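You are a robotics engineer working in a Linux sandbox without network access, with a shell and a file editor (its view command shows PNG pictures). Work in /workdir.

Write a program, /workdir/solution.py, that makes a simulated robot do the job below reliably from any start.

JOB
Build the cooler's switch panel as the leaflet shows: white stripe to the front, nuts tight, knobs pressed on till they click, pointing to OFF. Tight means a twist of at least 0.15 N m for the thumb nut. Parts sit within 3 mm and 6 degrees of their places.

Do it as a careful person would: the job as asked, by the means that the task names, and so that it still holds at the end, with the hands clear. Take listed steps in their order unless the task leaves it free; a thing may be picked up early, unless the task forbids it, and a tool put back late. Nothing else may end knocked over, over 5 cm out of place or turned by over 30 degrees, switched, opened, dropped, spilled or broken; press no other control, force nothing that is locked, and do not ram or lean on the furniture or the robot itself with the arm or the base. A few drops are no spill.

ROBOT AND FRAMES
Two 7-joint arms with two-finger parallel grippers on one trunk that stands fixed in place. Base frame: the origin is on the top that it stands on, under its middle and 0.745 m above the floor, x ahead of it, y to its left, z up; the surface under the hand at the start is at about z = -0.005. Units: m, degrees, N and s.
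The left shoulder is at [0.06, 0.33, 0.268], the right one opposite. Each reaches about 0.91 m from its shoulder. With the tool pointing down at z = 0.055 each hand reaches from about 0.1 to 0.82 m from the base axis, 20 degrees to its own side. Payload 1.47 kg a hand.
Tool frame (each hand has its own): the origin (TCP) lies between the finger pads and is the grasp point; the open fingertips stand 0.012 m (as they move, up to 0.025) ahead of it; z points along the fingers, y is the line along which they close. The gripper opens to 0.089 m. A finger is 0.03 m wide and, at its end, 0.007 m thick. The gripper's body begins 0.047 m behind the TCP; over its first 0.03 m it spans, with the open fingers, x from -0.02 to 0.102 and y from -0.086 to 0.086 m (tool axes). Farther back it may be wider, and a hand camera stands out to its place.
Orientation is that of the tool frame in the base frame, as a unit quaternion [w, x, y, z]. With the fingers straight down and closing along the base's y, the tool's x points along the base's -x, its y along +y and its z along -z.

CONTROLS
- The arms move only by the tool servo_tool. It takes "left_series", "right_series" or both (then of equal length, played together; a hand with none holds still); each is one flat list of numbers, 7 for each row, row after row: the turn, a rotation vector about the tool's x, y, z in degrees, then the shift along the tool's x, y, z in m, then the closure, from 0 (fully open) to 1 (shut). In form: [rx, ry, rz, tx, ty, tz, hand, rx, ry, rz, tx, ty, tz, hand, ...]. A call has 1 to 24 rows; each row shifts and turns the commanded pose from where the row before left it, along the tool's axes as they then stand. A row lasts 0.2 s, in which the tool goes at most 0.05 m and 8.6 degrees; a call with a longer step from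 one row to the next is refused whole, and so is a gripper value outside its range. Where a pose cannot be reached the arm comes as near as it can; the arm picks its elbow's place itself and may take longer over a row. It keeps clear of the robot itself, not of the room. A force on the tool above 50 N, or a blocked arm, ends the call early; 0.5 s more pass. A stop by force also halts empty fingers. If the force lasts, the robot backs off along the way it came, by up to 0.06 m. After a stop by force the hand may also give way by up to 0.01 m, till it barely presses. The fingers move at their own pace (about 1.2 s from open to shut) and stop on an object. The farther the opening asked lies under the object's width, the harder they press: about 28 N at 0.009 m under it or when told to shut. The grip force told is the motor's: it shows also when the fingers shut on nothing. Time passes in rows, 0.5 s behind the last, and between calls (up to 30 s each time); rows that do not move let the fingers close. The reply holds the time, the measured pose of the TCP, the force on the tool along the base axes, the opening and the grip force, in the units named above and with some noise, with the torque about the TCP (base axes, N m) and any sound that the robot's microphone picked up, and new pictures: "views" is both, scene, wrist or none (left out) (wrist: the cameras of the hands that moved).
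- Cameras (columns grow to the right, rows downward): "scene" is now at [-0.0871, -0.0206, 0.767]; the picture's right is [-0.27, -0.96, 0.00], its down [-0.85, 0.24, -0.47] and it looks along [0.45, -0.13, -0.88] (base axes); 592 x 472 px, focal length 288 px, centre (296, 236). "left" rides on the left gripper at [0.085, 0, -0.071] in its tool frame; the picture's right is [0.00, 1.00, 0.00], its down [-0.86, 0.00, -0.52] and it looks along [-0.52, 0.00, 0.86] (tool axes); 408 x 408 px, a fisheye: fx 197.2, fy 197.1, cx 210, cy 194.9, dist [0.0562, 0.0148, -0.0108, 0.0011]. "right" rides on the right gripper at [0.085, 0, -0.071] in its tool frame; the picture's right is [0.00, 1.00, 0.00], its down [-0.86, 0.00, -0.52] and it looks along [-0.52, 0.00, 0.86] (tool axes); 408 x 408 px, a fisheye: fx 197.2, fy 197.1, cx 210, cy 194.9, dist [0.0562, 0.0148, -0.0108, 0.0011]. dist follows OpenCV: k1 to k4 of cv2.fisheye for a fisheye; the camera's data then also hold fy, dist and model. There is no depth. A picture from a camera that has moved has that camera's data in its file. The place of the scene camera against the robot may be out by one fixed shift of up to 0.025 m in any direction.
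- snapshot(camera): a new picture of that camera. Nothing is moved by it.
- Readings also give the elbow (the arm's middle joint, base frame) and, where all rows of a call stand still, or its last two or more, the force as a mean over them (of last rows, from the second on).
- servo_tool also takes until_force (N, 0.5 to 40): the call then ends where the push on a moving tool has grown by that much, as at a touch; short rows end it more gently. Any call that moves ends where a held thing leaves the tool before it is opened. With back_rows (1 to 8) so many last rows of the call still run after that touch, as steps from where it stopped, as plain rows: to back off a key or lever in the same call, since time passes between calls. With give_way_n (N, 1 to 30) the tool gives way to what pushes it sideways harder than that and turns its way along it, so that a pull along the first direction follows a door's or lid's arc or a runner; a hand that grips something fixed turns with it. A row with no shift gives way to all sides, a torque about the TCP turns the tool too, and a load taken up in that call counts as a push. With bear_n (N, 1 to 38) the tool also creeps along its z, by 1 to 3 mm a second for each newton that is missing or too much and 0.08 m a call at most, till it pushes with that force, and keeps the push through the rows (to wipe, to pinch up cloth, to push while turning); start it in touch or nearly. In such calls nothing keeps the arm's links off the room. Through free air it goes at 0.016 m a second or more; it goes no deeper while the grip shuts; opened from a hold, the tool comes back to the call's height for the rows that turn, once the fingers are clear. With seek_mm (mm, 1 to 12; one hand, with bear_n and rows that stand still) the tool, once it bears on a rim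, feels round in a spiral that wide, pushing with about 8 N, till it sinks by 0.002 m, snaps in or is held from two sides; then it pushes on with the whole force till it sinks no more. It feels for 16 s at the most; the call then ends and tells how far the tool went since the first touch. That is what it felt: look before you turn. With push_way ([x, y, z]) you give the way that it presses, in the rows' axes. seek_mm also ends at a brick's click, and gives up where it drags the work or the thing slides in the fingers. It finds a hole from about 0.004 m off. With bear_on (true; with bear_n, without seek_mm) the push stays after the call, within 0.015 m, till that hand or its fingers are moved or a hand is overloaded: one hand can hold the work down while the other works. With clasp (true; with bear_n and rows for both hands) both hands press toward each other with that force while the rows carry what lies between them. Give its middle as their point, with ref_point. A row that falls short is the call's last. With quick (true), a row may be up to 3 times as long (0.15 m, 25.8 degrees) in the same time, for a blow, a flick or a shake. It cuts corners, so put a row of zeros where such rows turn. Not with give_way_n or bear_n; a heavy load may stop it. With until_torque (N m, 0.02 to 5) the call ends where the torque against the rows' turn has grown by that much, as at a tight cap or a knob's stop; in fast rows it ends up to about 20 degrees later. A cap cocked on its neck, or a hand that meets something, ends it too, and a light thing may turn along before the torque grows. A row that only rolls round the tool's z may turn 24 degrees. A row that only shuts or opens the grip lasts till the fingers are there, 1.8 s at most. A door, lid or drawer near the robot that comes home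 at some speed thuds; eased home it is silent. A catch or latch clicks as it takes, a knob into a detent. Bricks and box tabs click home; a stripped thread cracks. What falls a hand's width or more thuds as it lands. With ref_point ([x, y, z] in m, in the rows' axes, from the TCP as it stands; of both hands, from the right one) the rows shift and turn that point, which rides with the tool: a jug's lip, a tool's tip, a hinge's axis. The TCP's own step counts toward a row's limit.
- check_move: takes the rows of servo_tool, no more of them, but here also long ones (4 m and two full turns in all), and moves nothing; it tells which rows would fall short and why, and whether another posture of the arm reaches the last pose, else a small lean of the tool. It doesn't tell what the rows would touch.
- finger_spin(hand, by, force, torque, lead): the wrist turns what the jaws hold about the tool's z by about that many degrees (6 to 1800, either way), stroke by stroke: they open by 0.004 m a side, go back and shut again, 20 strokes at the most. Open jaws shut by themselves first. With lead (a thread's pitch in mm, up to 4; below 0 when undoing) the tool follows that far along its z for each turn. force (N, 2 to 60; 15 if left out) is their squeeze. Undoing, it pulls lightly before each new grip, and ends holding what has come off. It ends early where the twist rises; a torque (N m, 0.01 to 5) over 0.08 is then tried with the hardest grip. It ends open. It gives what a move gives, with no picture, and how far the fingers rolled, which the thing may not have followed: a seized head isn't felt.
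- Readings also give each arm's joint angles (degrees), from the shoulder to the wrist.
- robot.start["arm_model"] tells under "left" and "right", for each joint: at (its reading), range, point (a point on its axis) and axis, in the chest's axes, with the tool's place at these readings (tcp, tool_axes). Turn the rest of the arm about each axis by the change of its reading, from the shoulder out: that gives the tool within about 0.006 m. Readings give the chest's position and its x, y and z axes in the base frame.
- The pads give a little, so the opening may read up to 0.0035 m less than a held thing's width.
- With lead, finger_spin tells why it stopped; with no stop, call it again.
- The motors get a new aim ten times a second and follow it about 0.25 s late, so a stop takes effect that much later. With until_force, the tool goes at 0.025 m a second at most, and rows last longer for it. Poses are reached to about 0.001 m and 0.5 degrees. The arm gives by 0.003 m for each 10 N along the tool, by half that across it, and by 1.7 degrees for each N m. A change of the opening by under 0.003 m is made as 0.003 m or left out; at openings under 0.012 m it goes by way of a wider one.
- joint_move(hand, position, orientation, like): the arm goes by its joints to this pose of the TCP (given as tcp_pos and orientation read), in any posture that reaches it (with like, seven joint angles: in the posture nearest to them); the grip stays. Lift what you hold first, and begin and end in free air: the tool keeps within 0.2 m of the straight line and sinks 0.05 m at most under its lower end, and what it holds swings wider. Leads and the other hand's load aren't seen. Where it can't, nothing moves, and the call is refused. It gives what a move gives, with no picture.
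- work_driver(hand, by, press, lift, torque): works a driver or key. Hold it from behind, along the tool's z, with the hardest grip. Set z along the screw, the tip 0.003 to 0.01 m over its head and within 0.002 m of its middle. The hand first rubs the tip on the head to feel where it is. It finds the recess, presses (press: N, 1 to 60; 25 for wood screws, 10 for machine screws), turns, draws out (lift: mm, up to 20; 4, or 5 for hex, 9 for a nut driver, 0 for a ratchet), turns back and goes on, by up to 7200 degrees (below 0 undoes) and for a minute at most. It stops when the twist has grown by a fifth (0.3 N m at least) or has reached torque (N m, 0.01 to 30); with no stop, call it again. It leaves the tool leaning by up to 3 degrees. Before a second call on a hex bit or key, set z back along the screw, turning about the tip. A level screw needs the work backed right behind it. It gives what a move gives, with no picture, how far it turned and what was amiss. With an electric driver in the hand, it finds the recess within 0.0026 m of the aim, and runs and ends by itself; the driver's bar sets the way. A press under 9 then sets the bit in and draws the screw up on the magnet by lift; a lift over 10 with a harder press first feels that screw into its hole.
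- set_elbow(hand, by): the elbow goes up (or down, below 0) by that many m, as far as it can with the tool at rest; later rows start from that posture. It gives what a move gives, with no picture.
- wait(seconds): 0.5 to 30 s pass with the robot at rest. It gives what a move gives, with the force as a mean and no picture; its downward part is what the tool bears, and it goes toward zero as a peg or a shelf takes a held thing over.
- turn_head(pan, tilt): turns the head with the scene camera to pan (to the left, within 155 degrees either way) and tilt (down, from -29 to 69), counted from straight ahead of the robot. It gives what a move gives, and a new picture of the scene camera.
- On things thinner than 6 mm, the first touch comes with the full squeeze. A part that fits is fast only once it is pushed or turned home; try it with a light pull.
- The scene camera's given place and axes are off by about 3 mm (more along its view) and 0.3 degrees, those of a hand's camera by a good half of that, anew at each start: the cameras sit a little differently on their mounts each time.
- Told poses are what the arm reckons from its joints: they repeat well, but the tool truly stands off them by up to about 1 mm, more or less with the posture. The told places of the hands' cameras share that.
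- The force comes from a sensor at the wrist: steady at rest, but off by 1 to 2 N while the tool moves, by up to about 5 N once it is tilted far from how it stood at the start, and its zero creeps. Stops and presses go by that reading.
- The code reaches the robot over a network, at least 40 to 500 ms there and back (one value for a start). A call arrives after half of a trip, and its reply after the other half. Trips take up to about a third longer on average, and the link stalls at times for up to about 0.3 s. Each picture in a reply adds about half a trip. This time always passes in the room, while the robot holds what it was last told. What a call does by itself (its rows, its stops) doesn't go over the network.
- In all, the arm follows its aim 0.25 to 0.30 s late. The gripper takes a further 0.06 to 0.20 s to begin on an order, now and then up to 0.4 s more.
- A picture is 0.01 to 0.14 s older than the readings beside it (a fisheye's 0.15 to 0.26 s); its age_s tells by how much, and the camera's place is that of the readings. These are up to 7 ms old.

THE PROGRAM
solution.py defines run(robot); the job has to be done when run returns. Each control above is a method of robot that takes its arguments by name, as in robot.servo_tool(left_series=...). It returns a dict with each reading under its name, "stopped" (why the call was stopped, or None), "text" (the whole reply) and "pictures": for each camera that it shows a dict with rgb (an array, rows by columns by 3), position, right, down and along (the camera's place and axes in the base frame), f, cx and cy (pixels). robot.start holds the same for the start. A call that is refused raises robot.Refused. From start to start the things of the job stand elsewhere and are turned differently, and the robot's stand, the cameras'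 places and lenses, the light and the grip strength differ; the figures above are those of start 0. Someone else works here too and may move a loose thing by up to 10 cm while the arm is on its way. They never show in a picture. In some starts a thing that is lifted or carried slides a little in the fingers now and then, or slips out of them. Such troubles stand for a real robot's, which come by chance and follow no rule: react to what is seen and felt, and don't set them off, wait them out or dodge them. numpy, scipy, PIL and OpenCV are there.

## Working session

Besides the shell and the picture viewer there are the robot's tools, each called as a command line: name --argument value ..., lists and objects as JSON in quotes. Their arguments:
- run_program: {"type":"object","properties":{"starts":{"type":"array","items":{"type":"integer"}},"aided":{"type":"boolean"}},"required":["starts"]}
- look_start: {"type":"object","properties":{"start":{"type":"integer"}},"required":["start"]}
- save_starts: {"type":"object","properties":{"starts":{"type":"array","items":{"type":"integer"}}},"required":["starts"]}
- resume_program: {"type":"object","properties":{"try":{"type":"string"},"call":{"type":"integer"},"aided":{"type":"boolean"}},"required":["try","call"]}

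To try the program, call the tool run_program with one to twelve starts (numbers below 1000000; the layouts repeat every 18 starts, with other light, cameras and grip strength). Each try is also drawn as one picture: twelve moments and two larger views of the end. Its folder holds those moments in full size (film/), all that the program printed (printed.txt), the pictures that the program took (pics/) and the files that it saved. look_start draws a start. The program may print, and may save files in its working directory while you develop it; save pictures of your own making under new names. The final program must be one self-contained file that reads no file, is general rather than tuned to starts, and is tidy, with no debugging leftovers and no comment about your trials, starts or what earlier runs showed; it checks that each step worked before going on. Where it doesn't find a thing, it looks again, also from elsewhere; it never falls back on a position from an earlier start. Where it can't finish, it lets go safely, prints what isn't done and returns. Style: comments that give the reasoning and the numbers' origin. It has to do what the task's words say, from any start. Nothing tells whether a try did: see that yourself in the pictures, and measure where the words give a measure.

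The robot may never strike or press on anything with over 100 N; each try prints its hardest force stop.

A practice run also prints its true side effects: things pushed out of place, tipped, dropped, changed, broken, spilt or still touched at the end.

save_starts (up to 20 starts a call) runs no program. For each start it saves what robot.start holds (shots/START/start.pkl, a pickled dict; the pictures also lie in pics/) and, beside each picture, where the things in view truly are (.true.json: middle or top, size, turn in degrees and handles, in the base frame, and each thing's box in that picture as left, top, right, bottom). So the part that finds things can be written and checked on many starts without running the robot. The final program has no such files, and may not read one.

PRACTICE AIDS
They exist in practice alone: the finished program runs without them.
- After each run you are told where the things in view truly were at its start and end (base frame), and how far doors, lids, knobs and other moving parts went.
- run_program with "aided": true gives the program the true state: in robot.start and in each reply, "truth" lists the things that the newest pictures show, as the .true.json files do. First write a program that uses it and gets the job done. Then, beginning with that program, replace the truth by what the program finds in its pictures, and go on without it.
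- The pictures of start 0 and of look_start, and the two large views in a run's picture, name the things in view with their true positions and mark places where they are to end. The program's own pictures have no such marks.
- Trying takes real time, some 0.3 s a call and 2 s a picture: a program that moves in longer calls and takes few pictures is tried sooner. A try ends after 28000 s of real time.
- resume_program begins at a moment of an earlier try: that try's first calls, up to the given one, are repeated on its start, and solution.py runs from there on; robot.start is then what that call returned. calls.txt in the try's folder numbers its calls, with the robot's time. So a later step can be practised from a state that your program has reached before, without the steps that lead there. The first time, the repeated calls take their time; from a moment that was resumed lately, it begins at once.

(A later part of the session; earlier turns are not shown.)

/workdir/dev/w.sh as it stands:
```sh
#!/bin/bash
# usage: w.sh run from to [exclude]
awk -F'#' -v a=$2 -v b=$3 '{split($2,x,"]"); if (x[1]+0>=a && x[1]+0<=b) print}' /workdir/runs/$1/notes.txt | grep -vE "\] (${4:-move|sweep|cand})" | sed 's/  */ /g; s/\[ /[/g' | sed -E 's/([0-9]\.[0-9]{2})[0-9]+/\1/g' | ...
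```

```bash
cd /workdir && dev/w.sh 031_start1007 396 665 'sweep|move|cand|SHORT|REFUSAL|refused|settled' | cut -c1-150 | sed -E 's/^\[[0-9]+\/[0-9]+#/[/'
```

```text
[396] PLAN face plate left 286.6 True <[-60. 0. 30.4] y-0.0 l180.0> [39. 10. 5. 125. -1. 45. -137.] [77. 36. -2. 86. 1. 58. -20.]
[402] seat 2 0.84 <[-0.1 -0. 0.2] y-0.0 l0.0>
[408] measure face plate 2 0.69 0 <[337.9 1.4 -5.9] y177.4 l0.0> 0.52 0.15 T[0.1 0.5 0.9 y-0.4 l0]
[412] short stopped in row 17 (left hand): the force on the tool changed by as much as was asked; the commanded pose now lies on the row's lin
[414] PRINT Trying again: the hand does not get down to the face plate.
[414] PLAN face plate left 335 True <[-32.3 0. 33.6] y180.0 l165.0> [38. 17. 3. 114. 9. 61. 33.] [76. 32. -1. 97. 9. 37. 154.]
[420] seat 2 0.90 <[0. 0.3 0.1] y0.0 l0.0>
[426] measure face plate 2 0.15 0 <[363. 17.5 -6. ] y-2.4 l0.0> 29.8 179.8 T[38.1 -1.4 1.0 y-179.6 l0]
[426] PLAN face plate left 275.9 True <[-60. 0. 30.4] y-0.0 l180.0> [58. -4. -6. 142. -1. 42. 50.] [77. 36. -2. 86. 1. 58. -20.]
[431] seat 2 0.83 <[-0.2 -0.1 -0.2] y-0.0 l0.0>
[437] measure face plate 2 0.15 0 <[366.4 17.2 -5.6] y-2.4 l0.0> 3.47 0.01 T[34.6 -1.1 0.6 y-179.6 l0]
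[442] grip face plate 0.05 [0.35 0.04 -0.89] [0.1 0.2 0.1]
[454] touch 3 [-0.23 0.13 21.15] [0. -0.4 1. ] T[-2.2 -34.1 0.6 y179.8 l0]
[455] touch 8 [0.16 -0.66 21.15] [0.2 -0.7 1.6] T[-2.7 -34.3 0.7 y179.8 l0]
[456] seek [0.06 1.43 20.95] [-1.3 0.2 7.5] T[-2.6 -34.3 0.3 y179.7 l0]
[456] PRINT Trying again: the face plate stops 21 mm too high.
[466] touch 3 [-0.02 0.77 0.08] [-0.7 0.2 2.3] T[-1.4 -33.9 0.5 y179.8 l0]
[468] PLAN face plate left 277.5 True <[30. 0. 30.4] y180.0 l180.0> [52. 6. 0. 130. -0. 44. 140.] [77. 61. 3. 43. -2. 76. 164.]
[471] seat 1 0.83 <[-0.3 0.3 0.2] y-0.1 l0.0>
[477] measure face plate 2 0.15 0 <[337.4 1.9 -6.1] y-92.8 l0.0> 0.87 0.37 T[-1.3 -34.9 1.1 y179.8 l0]
[482] grip face plate 0.05 [-0.49 -0.39 0.51] [-0.4 0. 1.8]
[487] PRINT Trying again: the left hand cannot get down with the face plate.
[497] touch 3 [-0.58 0.08 -0.22] [-0.9 0.5 2.3] T[-30.6 -16.6 1.3 y-179.7 l0]
[499] PLAN face plate left 301.7 True <[-32.3 0. 33.6] y-0.0 l165.0> [4. 11. 34. 126. 10. 52. -121.] [66. 32. 10. 97. -1. 37. -20.]
[505] seat 2 0.79 <[0.6 -0.2 -0.1] y0.1 l0.0>
[511] measure face plate 2 0.17 0 <[336.8 1.2 -6. ] y-152.3 l0.0> 1.47 0.08 T[-29.7 -16.2 1.0 y-179.7 l0]
[516] grip face plate 0.05 [0.70 0.01 -1.24] [-0.5 0. 0.5]
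[527] touch 3 [-0.23 0.35 20.78] [-0.3 -0.3 1.2] T[-2.5 -34.1 1.1 y179.8 l0]
[528] touch 8 [-0.03 -0.44 20.78] [-0.2 -0.4 1.7] T[-2.7 -34.3 1.1 y179.8 l0]
[529] seek [0.56 1.15 20.38] [-0.8 0.5 8.3] T[-2.8 -33.7 1.1 y179.7 l0]
[529] PRINT Trying again: the face plate stops 20 mm too high.
[541] touch 3 [-0.36 0.45 0.05] [0. 0. -0.7] T[1.4 34.5 0.8 y179.7 l0]
[554] suspects (0.51 0.59 0.60 0.52 0.59 0.44)
[554] PLAN capacitor left 42.14 False <[0. 0. 36.5] y0.0 l180.0> [72. 27. 2. 100. -1. 53. -20.] [49. 0. 32. 137. -0. 43. 16.]
[562] measure capacitor 2 0.12 0 <[220.9 -221.1 5.3] y-94.7 l0.0> 0.60 0.09 T[1.1 0.1 0.7 y-0.3 l0]
[571] found capacitor 0.35 <[223.5 -221.1 6.9] y85.4 l5.9> T[-0.4 0.0 -0.9 y179.6 l0]
[571] PLAN capacitor left 80.23 False <[-0. -1.8 34.5] y-180.0 l174.1> [71. 27. 3. 101. -2. 53. -20.] [58. 0. 22. 137. -0. 43. 16.]
[578] measure capacitor 2 0.27 0 <[222.5 -222.7 6.9] y82.6 l5.9> 1.79 2.74 T[0.5 1.5 -0.9 y-177.6 l0]
[583] grip capacitor 0.03 [-0.38 -0.48 -0.59] [0. 0.2 1.1]
[592] touch 3 [-0.05 0.41 0.21] [0.1 0.3 1.4] T[-0.6 1.0 -0.9 y-178.3 l0]
[594] PLAN capacitor left 61.17 True <[0. 0. 36.5] y-180.0 l180.0> [41. 0. 40. 137. -0. 43. 16.] [72. 27. 2. 100. -1. 53. -20.]
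[600] measure capacitor 2 0.44 0 <[128.2 -80.8 -6.2] y116.3 l0.0> 2.13 0.97 T[0.8 -0.2 1.2 y179.7 l0]
[605] grip capacitor 0.03 [-0.00 0.31 -0.08] [-0.4 0.3 1.2]
[611] seat 2 0.88 <[-0.9 -0. 0.1] y-0.0 l0.0>
[617] touch 3 [0.62 0.69 -0.39] [-0.5 0.1 1.5] T[-0.3 -0.9 1.0 y179.8 l0]
[623] sits capacitor 0.27 True T[1.3 -0.2 0.7 y179.6 l0]
[623] PLAN face plate left 315.5 True <[-2.3 0. 38.6] y180.0 l165.0> [63. 13. -8. 119. -8. 60. -32.] [79. 37. -4. 88. 11. 41. 154.]
[629] seat 2 0.74 <[-0.5 -0. 0.7] y-0.0 l0.0>
[635] measure face plate 2 0.14 0 <[337.3 1.2 -6.4] y87.2 l0.0> 0.70 0.35 T[1.6 34.8 1.4 y179.8 l0]
[643] found face plate 0.33 <[339.2 35.3 -6.1] y-92.7 l0.0> T[-0.1 0.7 1.1 y-0.3 l0]
[643] PLAN face plate left 301 True <[-30. 0. 30.4] y180.0 l180.0> [38. -6. 6. 144. 1. 42. 130.] [91. 44. -21. 75. 16. 64. 153.]
[648] seat 2 0.85 <[1.3 -0.1 -0. ] y0.0 l0.0>
[654] measure face plate 2 0.42 0 <[339.2 35.4 -6.1] y-92.7 l0.0> 0.12 0.00 T[-0.1 0.6 1.1 y-0.3 l0]
[659] grip face plate 0.05 [-1.06 0.26 -0.65] [-0.2 0.8 1.4]
```

```bash
cd /workdir; ls; ls src dev; wc -l src/*; cmp solution.py dev/solution_030.py && echo same
```

```text
dev
pics
runs
shots
solution.py
src
start0
dev:
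base0.py
devwrap.py
dims.py
drop.py
dropplate.py
e.py
e1.py
e2.py
e3.py
e4.py
e5.py
e6.py
e7.py
e8.py
ed.py
fake.py
final.py
kin0.py
kp.py
lay.pkl
lay.py
lib.py
maps.py
mk.sh
n.sh
ov.py
rp.py
sb.py
solution_030.py
st.py
t1.py
t10.py
t11.py
t12.py
t13.py
t14.py
t15.py
t16.py
t17.py
t18.py
t19.py
t2.py
t20.py
t21.py
t3.py
t30.py
t31.py
t4.py
t40.py
t41.py
t42.py
t43.py
t44.py
t45.py
t46.py
t47.py
t48.py
t49.py
t5.py
t50.py
t51.py
t52.py
t53.py
t54.py
t55.py
t6.py
t60.py
t61.py
t62.py
t63.py
t64.py
t65.py
t66.py
t67.py
t68.py
t69.py
t7.py
t70.py
t71.py
t72.py
t73.py
t74.py
t75.py
t76.py
t77.py
t78.py
t79.py
t8.py
t80.py
t81.py
t82.py
t83.py
t84.py
t85.py
t86.py
t87.py
t88.py
t89.py
t9.py
t90.py
t91.py
tr.sh
upset.py
vt.py
w.sh

src:
a_head.py
b_shape.py
c_models.py
d_vision.py
e_body.py
f_arm.py
g_survey.py
h_parts.py
i_plan.py
j_work.py
   111 src/a_head.py
   139 src/b_shape.py
    70 src/c_models.py
   514 src/d_vision.py
   114 src/e_body.py
   342 src/f_arm.py
    86 src/g_survey.py
   255 src/h_parts.py
   185 src/i_plan.py
   466 src/j_work.py
  2282 total
same
```

```bash
cd /workdir; cat src/j_work.py | sed -n 1,420p
```

```text
# ----------------------------------------------------------------------------
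# Taking, carrying and setting in
# ----------------------------------------------------------------------------

def search(room, wanted, centre, radius, count):
    """Looks for some parts within a radius of a place, from up to count new points of view."""
    views = sweep(room, bench_spots(room, centre, radius), [], count, (0.14, 0.28), 1300)
    keep('search', part=wanted[0].name, views=views, at=pose(centre), radius=radius, height=room.height, wall=room.wall.pose)  #D
    find_parts(room, views, wanted, centre, radius + 0.04)


def find_again(room, part):
    """Looks for a part where it first went missing, and then over more and more of the bench."""
    everywhere = room.chassis.middle, 0.7, 14
    near = [(at[:3, 3], radius, count) for at in part.lost_at[:1] for radius, count in ((0.14, 4), (0.3, 7))]
    for place in near + [everywhere] * 2:
        search(room, [part], *place)
        if part.pose is not None:
            return
    raise Unfinished(f'the {part.name} is nowhere to be found within reach')


def measure_part(arm, part):
    """Measures the part under a hovering hand.  False if it is no longer as it was."""
    views = arm.study(part.middle)
    if part.perched:
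        score, at = part.scored(views, part.pose)  # Two views don't tell anew how it lies.
    else:
        score, at = part.recognise(views, part.pose)
        spread = (0.01, 0.01, 0.0005 * (len(views) - 1), 0, 0, 0.3 * (not part.round))  # Two views tell the height too.
        at = refine(views, part.shape, at, spread, (2, 1.5))[0]
    distance, angle = apart(at, part.pose)
    note('measure', part.name, len(views), score, 0, at, distance * 1000, angle, true_of(part, at))  #D
    keep('measure', part=part.name, views=views, at=at, prior=part.pose)  #D
    if score < LIKELY * 0.75:  # At a known place less will do.
        part.lose()
        return False
    part.pose = at
    return distance < 0.01 and angle < 12


def approach(part, grasp):
    """Brings a hand over a part and measures it.  False if it is no longer as it was."""
    arm, arm.room.doing = grasp.arm, grasp
    arm.grip(grasp.opening)
    arm.travel(grasp.joints)
    return measure_part(arm, part)


def get_down(arm, part, tool):
    """Brings the open fingers gently round a part."""
    touched = arm.slide(tool, 0.005, until_force=4)['stopped']
    if apart(arm.tool, tool)[0] > 3 * MM:
        note('short', touched, (inverse(tool) @ arm.tool)[:3, 3] * 1000, arm.joints, true_of(part, part.pose))  #D
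        raise Trouble(f'the hand does not get down to the {part.name}')
    if touched:
        arm.shift(3 * MM * UP)  # The fingers touch bottom, and will reach 2 mm farther as they shut.


def shut_on(arm, part, width):
    arm.grip(0)
    # A part that leans by 10 degrees is up to a twelfth wider between the fingers.
    tolerance = width / 2 if part.perched or not upright(part.pose) else max(2 * MM, width / 12)
    if abs(arm.gap - width) > tolerance:
        raise Trouble(f'the fingers shut to {arm.gap / MM:.0f} mm, which is not the width of the {part.name}')


def take(part, grasp):
    """Grips a measured part and lifts it.  The hand comes up again whether or not that has worked."""
    arm, tool = grasp.arm, part.pose @ grasp.hold.tool
    hover = hover_over(arm.room, tool, way_in(tool))
    arm.slide(hover)
    try:
        get_down(arm, part, tool)
        shut_on(arm, part, grasp.hold.width)
        note('grip', part.name, arm.gap, (inverse(tool) @ arm.tool)[:3, 3] * 1000, arm.force)  #D
        # The fingers centre the part and square it up; along them it stays where it was seen.
        arm.load, arm.in_hand, part.lost_at = part, inverse(grasp.hold.tool), []
        arm.grasp = grasp._replace(hold=grasp.hold._replace(width=min(grasp.hold.width, arm.gap)))
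        arm.in_hand[::2, 3] = (inverse(arm.tool) @ part.pose)[::2, 3]
    finally:
        if arm.gap < 3 * MM:
            part.lose()  # It has been moved, or it was a look-alike.
        if not arm.load:
            arm.grip(grasp.opening)
        arm.shift((hover - arm.tool)[:3, 3])


def measure_seat(arm, seat):
    """The seat's pose as the hovering hand sees it, which takes in that arm's own errors."""
    chassis = arm.room.chassis
    views = arm.study(apply(chassis.pose, seat.place + seat.entry * UP))
    keep('seat', part=seat.name, views=views, at=chassis.pose, place=seat.place)  #D
    if seat.pin:
        expected = chassis.pose @ pose(seat.place)
        at, quality = refine(views, seat.pin, expected, (0.002, 0.002, 0, 0, 0, 0), (4, 2, 1.5))
        note('pin', len(views), quality, (inverse(chassis.pose) @ at)[:3, 3] * 1000)  #D
        return at if quality > 0.25 else expected
    at, quality = refine(views, CHASSIS, chassis.pose, LEVEL, (4, 2, 1.5))
    note('seat', len(views), quality, inverse(chassis.pose) @ at)  #D
    if quality < 0.35:
        raise Trouble(f'the {arm.side} hand does not see the seat')
    chassis.pose = at
    return at @ pose(seat.place)


def measure_load(arm, most):
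    """The held part's pose as the hand's camera sees it, if it may have slid down in the fingers by up to most."""
    views, part = [arm.look()], arm.load
    keep('stuck', part=part.name, views=views, at=part.pose)  #D
    fits = [refine(views, part.shape, shifted(part.pose, -by * UP), (0, 0, 0.01, 0, 0, 0), (3, 2, 1.5))
            for by in (0, most / 2, most)]
    return max(fits, key=second)[0]


def lower(arm, goal, entry, enough, feel=False):
    """Lowers the held part from over the height of its first possible touch to within enough of goal."""
    part, target = arm.load, goal @ inverse(arm.in_hand)
    # On the way down the joints' friction carries the hand 0.4 mm outward.
    inward = unit((SHOULDER[arm.side] - target[:3, 3]) * [1, 1, 0])
    high = shifted(target, (entry + 4 * MM) * UP + 0.4 * MM * inward)
    arm.slide(shifted(target, (arm.tool - target)[2, 3] * UP))
    if not arm.can_slide(target):
        raise NoWay(f'the {arm.side} hand cannot get down with the {part.name}')
    arm.settle(high)
    note('settled', (inverse(high) @ arm.tool)[:3, 3] * 1000, apart(high, arm.tool)[1], yaw_of(inverse(high) @ arm.tool))  #D

    def short():
        return (arm.tool - target)[2, 3]

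    for force, step in ((3, 2 * MM), (8, 0.7 * MM)):
        if short() > enough:
            arm.shift(-(short() + 4 * MM) * UP, step, until_force=force)
            note('touch', force, (arm.tool - target)[:3, 3] * 1000, arm.force, true_of(arm.load, arm.load.pose))  #D
    if feel and short() > enough:
        arm.servo([STILL] * 3, bear_n=8, seek_mm=2.5, push_way=(-arm.tool[2, :3]).tolist())
        note('seek', (arm.tool - target)[:3, 3] * 1000, arm.force, true_of(arm.load, arm.load.pose))  #D
    if enough < short() < 10 * MM:
        # It may have slid down in the fingers by that much, and be home all the same.
        part.pose = measure_load(arm, short())
        note('slid', short() * 1000, (part.pose - goal)[2, 3] * 1000)  #D
        if -3 * MM < (part.pose - goal)[2, 3] < MM:
            return
    if short() > enough:
        part.jams += 1
        raise Trouble(f'the {part.name} stops {short() / MM:.0f} mm too high')


def release(arm):
    arm.load = None
    arm.grip(arm.gap + LET_GO)
    arm.shift((hover_over(arm.room, arm.tool) - arm.tool)[:3, 3])


def look_round(room, spots, count):
    """Close views of some spots on the chassis from several sides."""
    return sweep(room, spots, [], count, (0.14, 0.2), 1300)


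def is_there(views, part):
    """Whether the views show a part in its seat.  There it resembles itself by 0.55 or more."""
    if part.kind is CAPACITOR:
        return cradle_filled(views, part.shape, part.pose)
    return resemblance(views, part.shape, part.pose) > 0.4


def check_seated(arm, part):
    """Looks whether a part has stayed where it was let go, and the right way round."""
    goal, views = part.pose, arm.study(part.middle)
    note('sits', part.name, resemblance(views, part.shape, goal), is_there(views, part), true_of(part, goal))  #D
    keep('sits', part=part.name, views=views, at=goal, prior=goal)  #D
    if not is_there(views, part):
        views = look_round(arm.room, bench_spots(arm.room, part.middle, 0.05), 3)
        if not is_there(views, part):
            part.drop()
            raise Trouble(f'the {part.name} is not seen to sit in its place')
    for inner in arm.room.parts:
        if part.kind is PLATE and inner.kind in (LAMP, FUSE):
            if not any(shows_through(view, inner.shape, inner.pose) for view in views):
                part.perched, part.jams, inner.trust = True, 2, -1  # The plate has to come off again.
                raise Trouble(f'the {inner.name} does not show through the face plate')
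    part.dropped = False
    part.pose = part.oriented(views, goal)
    if apart(part.pose, goal)[1] > 20:
        raise Trouble(f'the {part.name} is turned by {apart(part.pose, goal)[1]:.0f} degrees in its place')


def set_down(grasp):
    """Leaves the held part on the bench."""
    arm, arm.room.doing = grasp.arm, grasp
    part, at = arm.load, grasp.at
    arm.travel(grasp.joints)
    # A part that has slid in the fingers may hang up to 10 mm lower than it was taken.
    lower(arm, at, 12 * MM, 10 * MM)
    spot = [*apply(at, part.shape.middle)[:2], arm.room.height]
    part.pose = part.lying(np.array(spot), turn(2, yaw_of(at)) if upright(at) else at[:3, :3])
    part.perched = False
    release(arm)


def free_hands(room):
    """After trouble: lifts the hands, and puts what they still hold on the bench."""
    for arm in room.arms:
        if arm.closure == 1 and not arm.load:
            arm.grip(arm.gap + LET_GO)
        if arm.tool[2, 3] < room.height + 0.11:
            arm.shift((hover_over(room, arm.tool) - arm.tool)[:3, 3], 0.01)
        if arm.load:
            plan = Planner(room, arm.load).put_by(arm.grasp._replace(joints=arm.joints), arm.grasp.at[:3, :3])
            set_down(plan.end if plan else arm.grasp)


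def next_move(room, seat):
    """The part to move next for the sake of a seat, and the plan for that."""
    loose = [part for part in room.parts if not part.seat]
    fitting = [part for part in loose if part.name == seat.name]
    if all(part.pose is None for part in fitting):
        find_again(room, fitting[0])
    for part in loose:
        if part.pose is None and part.lost_at:  # It may lie in the way of the others.
            find_again(room, part)
    found = [part for part in fitting if part.pose is not None]
    found = [part for part in found if part.perched] or found
    plans = {part: Planner(room, part).plan(room.chassis.pose @ pose(seat.place), seat.pitches) for part in found}
    if not any(plans.values()):
        # It may be hemmed in by another loose part.
        plans = {part: Planner(room, part).aside() for part in loose
                 if part not in found and part.pose is not None and part.gap(found[0].middle[None], 0.04) < 0}
    if not any(plans.values()):
        for part in found:
            part.lose()
        raise Trouble(f'no hand can bring what looks like the {seat.name} to its seat')
    return min(((part, plan) for part, plan in plans.items() if plan), key=lambda move: move[1].price)


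def redo_worst(room):
    """Takes out the part that looks least like sitting right, and sets it in anew."""
    inside = [part for part in room.parts if part.seat]
    views = look_round(room, np.array([part.middle for part in inside]), 5)
    # An upset part scores about 0.25 less than one that sits right.  Each suspect gets its turn.
    note('suspects', [part.scored(nearest(views, part.middle), part.pose)[0] for part in inside])  #D
    part = min(inside, key=lambda p: p.scored(nearest(views, p.middle), p.pose)[0] + p.trust)
    seat, part.seat = part.seat, None
    part.dropped, part.perched, part.trust = True, True, max(part.trust, 0) + 0.25
    persist(room, fill, seat)


def fill(room, seat):
    """One go at filling a seat.  Gives the part once it is in; None if it has only come nearer."""
    part, plan = next_move(room, seat)
    if part.kind is PLATE and part.jams > 1 and not part.perched:
        # Once may be bad aim.  Twice means that something under the plate has been upset.
        part.jams = 1
        return redo_worst(room)
    arm, at = plan.start.arm, room.chassis.pose @ pose(seat.place)
    note('PLAN', part.name, arm.side, plan.price, plan.final, plan.start.hold.tool, plan.start.joints.round(), plan.end.joints.round())  #D
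    if part.kind is PLATE and plan.final:
        # The plate will hide the chassis from the camera, so the empty hand measures beforehand.
        room.doing = plan.end
        arm.travel(plan.end.joints)
        goal = measure_seat(arm, seat)
    if not approach(part, plan.start):
        return None
    take(part, plan.start)
    if not plan.final:
        return set_down(plan.end)
    room.doing, room.heard = plan.end, ''
    arm.travel(plan.end.joints)
    if part.kind is not PLATE:
        goal = measure_seat(arm, seat)
    goal = goal @ inverse(at) @ plan.end.at
    lower(arm, goal, seat.entry, seat.enough, True)
    part.pose = shifted(goal, max((part.pose - goal)[2, 3], 0) * UP)
    release(arm)
    check_seated(arm, part)
    part.seat = seat
    return part


# ----------------------------------------------------------------------------
# Making fast
# ----------------------------------------------------------------------------

def come_to(room, part, holds):
    """Brings the handiest hand over a seated part: gives that arm and its tool's pose at the part."""
    planner = Planner(room, part)
    grasps = filter(None, (planner.end(arm, hold, part.pose) for arm in room.arms for hold in holds))
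    grasp = min(grasps, key=lambda g: g.price + g.hold.price + norm((g.joints - g.arm.joints) * WEIGHTS), default=None)
    if not grasp:
        raise Unfinished(f'no hand gets at the {part.name}')
    if not approach(part, grasp):
        part.pose = grasp.at
        raise Trouble(f'the {grasp.arm.side} hand does not see the {part.name} in its place')
    tool = part.pose @ grasp.hold.tool
    grasp.arm.slide(hover_over(room, tool))
    return grasp.arm, tool


def tighten(room, nut):
    """Runs a nut down its stud stroke by stroke, till the wrist feels it tight."""
    holds = list(nut.holds([0]))
    width = holds[0].width
    opening = width + LET_GO
    arm, tool = come_to(room, nut, holds)
    # With the tips 6.5 mm over the 37 mm high plate, the pads cover the nut's rim all the way down.
    tool[2, 3] = room.chassis.pose[2, 3] + 43.5 * MM + fingertip(opening)
    get_down(arm, nut, tool)
    rolls = np.arange(-180, 181, 5)
    joints = arm.joints + np.outer(rolls, np.eye(7)[6] * SENSE[arm.side])
    barred = rolls[(arm.spare(joints, opening, nut).min(1) < 0) | (np.abs(joints[:, 6]) > 160)]
    end = max(barred[barred > 0].min(initial=185) - 5, 0)
    stroke = min(end - barred[barred < 0].max(initial=-185) - 5, 180)
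    note('stroke', end, stroke, arm.joints)  #D
    if stroke < 30:
        raise NoWay(f'the {arm.side} hand has no room to turn the nut')
    halfway = arm.tool @ pose(yaw=end - stroke / 2)

    def ahead():
        return stroke / 2 - yaw_of(inverse(halfway) @ arm.tool)

    snug, zeros = False, []
    for _ in range(3600 // stroke):  # The nut has about six turns to go.
        arm.roll(ahead() - stroke)
        zeros.append(arm.twist)
        shut_on(arm, nut, width)
        snug, twists = arm.roll(ahead(), 3 if snug else 10, until_torque=0.1)['stopped'], [0]
        note('turn', arm.twist, arm.force, arm.tool, arm.gap, snug)  #D
        while snug and ahead() > 0:
            # The twist grows by 0.02 N m a step and reads 0.03 off, so twice 0.21 is surely over 0.15.
            arm.roll(2.5)
            twists.append(arm.twist - np.mean(zeros))
            note('  tight', twists[-1], arm.tool, true_of(nut, nut.pose))  #D
            if min(twists[-2:]) > 0.21:
                release(arm)
                nut.pose[2, 3] = room.chassis.pose[2, 3] + 37 * MM
                return nut
        arm.grip(opening)
    raise Trouble('the nut does not get tight')


def click(room, knob):
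    """Presses on a knob's top with the shut fingers till it is heard to snap on."""
    if 'snap' in room.heard:
        return knob
    holds = []
    for yaw, pitch in itertools.product(range(15, 360, 30), PITCHES):
        axes = downward(yaw, pitch)
        lowest = fingertip(0) * axes[:, 2] - np.sign(axes[2, 0].round(3)) * 15 * MM * axes[:, 0]
        holds.append(Hold(6 * abs(pitch), pose(knob.shape.high * UP - lowest, axes), 0))
    arm, tool = come_to(room, knob, holds)
    arm.grip(0)
    if not arm.slide(shifted(tool, -6 * MM * UP), 0.003, until_force=3)['stopped']:
        raise Trouble('the fingers do not meet the knob')
    zero, top, pressed = arm.force, arm.tool[2, 3], np.zeros(3)
    note('top', (arm.tool - tool)[:3, 3] * 1000)  #D
    while 'snap' not in room.heard and (arm.force - zero)[2] < 40 and top - arm.tool[2, 3] < 4 * MM:
        # The arm gives 0.3 mm a newton along the tool and half that across: 4 N more, and none sideways.
        step = np.append((arm.force - zero)[:2] * 0.15 * MM, -1.2 * MM)
        arm.shift(step)
        pressed += step
        note('press', room.heard, arm.force - zero, (top - arm.tool[2, 3]) * 1000)  #D
    # The arm is eased off the way that it was tensed, or it would drag the knob round.
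    arm.shift(-pressed, 0.004)
    arm.shift((hover_over(room, arm.tool) - arm.tool)[:3, 3])
    knob.pose = knob.oriented(arm.study(knob.middle), knob.pose)
    note('clicked', yaw_of(inverse(room.chassis.pose) @ knob.pose), true_of(knob, knob.pose))  #D
    if 'snap' not in room.heard:
        raise Trouble('the knob does not click')
    return knob


def point_to_off(room, knob):
    """Turns a knob back to OFF, towards the plate's back, if it is seen off by half of the 6 degrees allowed."""
    def error():
        return yaw_of(inverse(room.chassis.pose) @ knob.pose)

    if abs(error()) < 3:
        return knob
    holds = list(knob.holds(PITCHES))
    arm, tool = come_to(room, knob, holds)
    get_down(arm, knob, tool)
    shut_on(arm, knob, holds[0].width)
    goal = knob.pose @ pose(yaw=-error())
    arm.slide(goal @ inverse(knob.pose) @ arm.tool)
    note('twisted', error(), arm.twist, arm.force, room.heard)  #D
    release(arm)
    knob.pose = knob.oriented(arm.study(knob.middle), goal)
    note('pointed', error(), true_of(knob, knob.pose))  #D
    return None


# ----------------------------------------------------------------------------
# The job
# ----------------------------------------------------------------------------

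# place is the part's foot on the chassis.  It can first touch at entry over that, and is in once within enough.
Seat = namedtuple('Seat', 'name place entry enough pitches pin finish')


def leaflet_steps():
    """The seats in the leaflet's order."""
    def seat(name, x, z, entry, enough, pitches=PITCHES, pin=None, finish=()):
        return Seat(name, np.array([x, 0, z]) * MM, entry * MM, enough * MM, pitches, pin, finish)

    press_on = [point_to_off, click, point_to_off]
    return [seat('yellow switch', 72, 11, 8, 3), seat('black switch', 0, 11, 8, 3), seat('blue switch', -72, 11, 8, 3),
            seat('fuse holder', 36, 11, 8, 3), seat('pilot lamp', -36, 11, 8, 3), seat('capacitor', -110, 11, 9, 3),
            seat('face plate', 0, 11, 28, 2.5),
            *[seat('thumb nut', x, 37, 18, 9, (0,), STUD, [tighten]) for x in (-137, 137)],
            *[seat('pointer knob', x, 40, 11, 3, PITCHES, SHAFT, press_on) for x in (-72, 0, 72)]]


def persist(room, step, *arguments):
    """Goes at a step till it gives a result.  What went wrong is tried in another way the next time."""
    for _ in range(40):
        try:
            free_hands(room)
            room.doing = None
```

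```bash
cd /workdir; cat src/j_work.py | sed -n 420,470p; cat src/i_plan.py
```

```text
            room.doing = None
            result = step(room, *arguments)
            if result:
                return result
        except Trouble as trouble:
            print(f'Trying again: {trouble}.')
            if room.doing and not isinstance(trouble, Slip):
                room.mishaps.append(room.doing)
    raise Unfinished('forty goes did not do it')


def survey(robot, room):
    """Finds the chassis and the parts, with a second round of views for any that the first one misses."""
    first_look(robot, room)
    views = [room.view(arm.picture, arm) for arm in room.arms]
    for arm in room.arms:
        arm.shift(max(0.35 - arm.tool[2, 3], 0) * UP, 0.04)
    sweep(room, bench_spots(room, room.chassis.middle, 0.5), views, 10)
    measure_bench(room, views)
    find_parts(room, views, room.parts, room.chassis.middle, 0.66)
    missing = [part for part in room.parts if part.pose is None]
    if missing:
        search(room, missing, room.chassis.middle, 0.6, 12)


def stand_clear(room):
    """Draws both arms up, away from the panel."""
    for arm in room.arms:
        arm.withdraw(arm.other.joints[None])
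    return True


def run(robot):
    room, steps = Room(robot), leaflet_steps()
    try:
        survey(robot, room)
        while steps:
            part = persist(room, fill, steps[0])
            for step in steps[0].finish:
                persist(room, step, part)
            del steps[0]
        print('The panel is built.')
    except (Trouble, Unfinished) as reason:
        print(f'Stopped, because {reason}.  Not done: {", ".join(seat.name for seat in steps)}.')
    finally:
        with suppress(Unfinished):
            persist(room, stand_clear)


# ----------------------------------------------------------------------------
# Planning: which hand takes a part, how, and whether it has to be set down on the way
# ----------------------------------------------------------------------------

# A hand at a part whose pose is at.  Its joints are those of the hand hovering over it.
Grasp = namedtuple('Grasp', 'price arm hold at opening joints')
Plan = namedtuple('Plan', 'price start end final')
LET_GO = 8 * MM  # How far the fingers open past a part to release it.
PITCHES = (0, 15, -15, 27, -27)  # Near a pillar a hand has to lean.


def hover_over(room, tool, way=UP):
    """The pose along a way from tool at which a held part clears the 55 mm studs."""
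    return shifted(tool, max(room.height + 0.12 - tool[2, 3], 0.06) * way / way[2])


def way_in(tool):
    """The line on which a hand comes to a part: along the fingers, but no flatter than 45 degrees."""
    x, y, z = -tool[:3, 2]
    return np.array([x, y, max(z, np.hypot(x, y))])


def cheapest(options):
    return min(filter(None, options), key=first, default=None)


class Planner:
    """Prices the ways of moving one part.  A price counts roughly in degrees of wrist travel."""

    def __init__(self, room, part):
        self.room, self.part, self.known = room, part, {}

    def reach(self, arm, tool, gap, way, mate):
        """The price of working at a tool pose and the posture for hovering over it, or None.

        mate is the grasp at the other end of the carry, if that is known.
        """
        wrist = mate and flipped(mate.joints)
        key = (arm, gap, wrist, *np.round([*way, *tool.flat], 4))
            self.known[key] = self.work_out(arm, tool, hover_over(self.room, tool, way), gap, wrist)

    def work_out(self, arm, tool, hover, gap, wrist):
        """Tight places, earlier mishaps at this pose and awkward postures raise the price."""
        joints = postures(arm.side, tool)
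        if not len(joints):
            return None
        balls = np.concatenate([HAND, finger_balls(gap)])
        centres = np.array([apply(m, balls[:, 1:4] * MM) for m in np.linspace(tool, hover, 5)])
        gaps = self.room.gaps(centres, balls[:, 4] * MM, self.part).min(0)
        if gaps.min() < 0:
            return None
        fixed = 5000 * np.clip(0.01 - gaps[1:], 0, None).sum()
        for mishap in self.room.mishaps:
            distance, angle = apart(mishap.at @ mishap.hold.tool, tool)
            fixed += (mishap.arm is arm and distance < 0.03) * (30 + 120 * (angle < 10))
        # Behind the mast is hard to get to.
        x, y, _ = hover[:3, 3] - SHOULDER[arm.side]
        fixed += 100 * (np.degrees(np.arctan2(y, x)) * SENSE[arm.side][0] > 115)
        # Plain postures are best: the arm in one plane and off its joints' ends.
        price = np.abs(joints) @ [0, 0, 0.6, 0, 1, 0, 0.1] + 4 * np.clip(25 - slack(joints), 0, None)
        # Flipping the wrist during a carry would swing the part sideways by 45 degrees or more.
        price += 100 * flipped(joints) if wrist is None else 600 * (flipped(joints) != wrist)
        for batch in np.array_split(np.argsort(price), len(joints) // 24 + 1):
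            spare = arm.spare(joints[batch], gap, self.part)
            prices = fixed + price[batch] + 1500 * np.clip(0.02 - spare[:, -7:], 0, None).sum(1)
            for k in [k for k in np.argsort(prices) if spare[k].min() >= 0][:3]:
                high = arm.slid_posture(joints[batch[k]], hover, gap, self.part)
                if high is not None:
                    return prices[k], high
        return None

    def start(self, arm, hold, at, mate=None):
        """The grasp that takes the part from a pose, or None."""
        tool = at @ hold.tool
        for extra, opening in ((0, hold.width + 2 * LET_GO), (40, hold.width + LET_GO)):
            found = self.reach(arm, tool, opening, way_in(tool), mate)
            if found:
                return Grasp(hold.price + extra + found[0], arm, hold, at, opening, found[1])
        return None

    def end(self, arm, hold, at, mate=None):
        """The grasp that leaves the part at a pose, or None."""
        found = self.reach(arm, at @ hold.tool, hold.width + LET_GO, UP, mate)
        return found and Grasp(found[0], arm, hold, at, hold.width + LET_GO, found[1])

    def starts(self, at, pitches, edgewise=False):
        """The few best grasps of each arm for taking the part from a pose."""
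        holds = list(self.part.holds(pitches, edgewise))
        found = [[self.start(arm, hold, at) for hold in holds] for arm in self.room.arms]
        return [grasp for grasps in found for grasp in sorted(filter(None, grasps), key=first)[:3]]

    @staticmethod
    def join(start, end, final=False):
        if not (start and end):
            return None
        return Plan(start.price + end.price + 0.2 * norm((end.joints - start.joints) * WEIGHTS), start, end, final)

    def resting_places(self, rotation):
        """Lists of poses, turned all round, at free spots of the bench; first those that suit both arms."""
        room, rim = self.room, self.part.shape.rims()[0][::4]
        if self.part.kind is PLATE:
            rotation = turn(2, yaw_of(rotation))  # It is always laid flat.
        spots = bench_spots(room, room.chassis.middle, 0.5)
        spots = spots[on_bench(room, spots, 0.12) & (spots[:, 0] > 0.1)] * [1, 1, 0] + room.height * UP
        obstacles = room.body + room.footplates + room.things(self.part)
        free = np.min([thing.gap(spots + 0.01 * UP, 0, 0.2) for thing in obstacles], 0)
        stretch = [np.abs(norm((spots - at)[:, :2]) - 0.42) for at in SHOULDER.values()]
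        price = np.max(stretch, 0) + np.min(stretch, 0) - 4 * np.minimum(free, 0.1)
        for _ in range(8):
            spot = spots[price.argmin()]
            price[norm(spots - spot) < 0.1] += 1
            poses = [self.part.lying(spot, turn(2, yaw) @ rotation) for yaw in range(0, 360, 30)]
            yield [at for at in poses if min(thing.gap(apply(at, rim), 0).min() for thing in obstacles) > 0.025]

    def put_by(self, start, rotation):
        """The plan that leaves the part, turned so, anywhere on the bench; as low as the fingers allow."""
        def plans():
            for poses in self.resting_places(rotation):
                for at in poses[:1]:
                    low = apply(at @ start.hold.tool, finger_balls(start.hold.width)[:, 1:4] * MM)[:, 2].min()
                    poses = [shifted(at, max(self.room.height + 2 * MM - low, 0) * UP) for at in poses]
                yield cheapest(self.join(start, self.end(start.arm, start.hold, at, start)) for at in poses)

        return cheapest(itertools.islice(filter(None, plans()), 2))

    def aside(self):
        """The plan that moves the part, as it lies, to a free spot of the bench."""
        at = self.part.pose
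        starts = sorted(self.starts(at, PITCHES, True), key=first)
        return next(filter(None, (self.put_by(start, at[:3, :3]) for start in starts)), None)

    def to_feet(self, at):
        """The plan that tips a fallen part up by about a quarter turn: the hand leans one way, then the other.

        It can lean by 65 degrees with its camera on top, and by 35 with its camera underneath.
        """
        angle = 90 if lean_of(at) > 150 else min(lean_of(at), 100)
        plans = []
        for pitch, sense in ((35, 1), (30, 1), (35 - angle, -1), (30 - angle, -1)):
            for start in self.starts(at, [pitch]):
                tipped = at @ start.hold.tool @ pose(rotation=turn(1, sense * angle)) @ inverse(start.hold.tool)
                if lean_of(tipped) < lean_of(at) - angle + 12:
                    plans.append((start.price, start, tipped[:3, :3]))
        plans.sort(key=first)
        return next(filter(None, (self.put_by(start, rotation) for _, start, rotation in plans)), None)

    def to_seat(self, ends, at):
        """The cheapest plan from a pose to one of some grasps, which are sorted by price."""
        best = None
        for end in ends:
            if best and end.price + end.hold.price > best.price:
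                break
            best = cheapest([best, self.join(self.start(end.arm, end.hold, at, end), end, True)])
        return best

    def plan(self, seat, pitches):
        """The next move on the part's way to its seat, or None."""
        part, onward = self.part, self.to_feet
        if part.perched:
            return self.aside()
        if upright(part.pose):
            seats = [seat @ pose(yaw=yaw) for yaw in range(0, 360, part.period)]
            ends = itertools.starmap(self.end, itertools.product(self.room.arms, part.holds(pitches), seats))
            # At the seat an awkward hold counts twice.
            ends = [end._replace(price=end.price + end.hold.price) for end in ends if end]
            onward = partial(self.to_seat, sorted(ends, key=first))
        plans = [onward(part.pose)]
        if not plans[0] or plans[0].price > (300 if plans[0].final else 450):
            starts = self.starts(part.pose, [0])
            if not starts or cheapest(starts).price > 150:
                starts = self.starts(part.pose, [0, 15, -15, 27, -27, 37, -39, -50], True)
            for poses in self.resting_places(part.pose[:3, :3]):
                alike = part.period == 30 and upright(part.pose)
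                for group in [poses] if alike else zip(poses):
                    leg = cheapest(self.join(s, self.end(s.arm, s.hold, at, s)) for s in starts for at in group)
                    rest = leg and onward(leg.end.at)
                    if rest:
                        plans.append(leg._replace(price=leg.price + rest.price + 150))
                if len(plans) > 3:
                    break
        return cheapest(plans)
```

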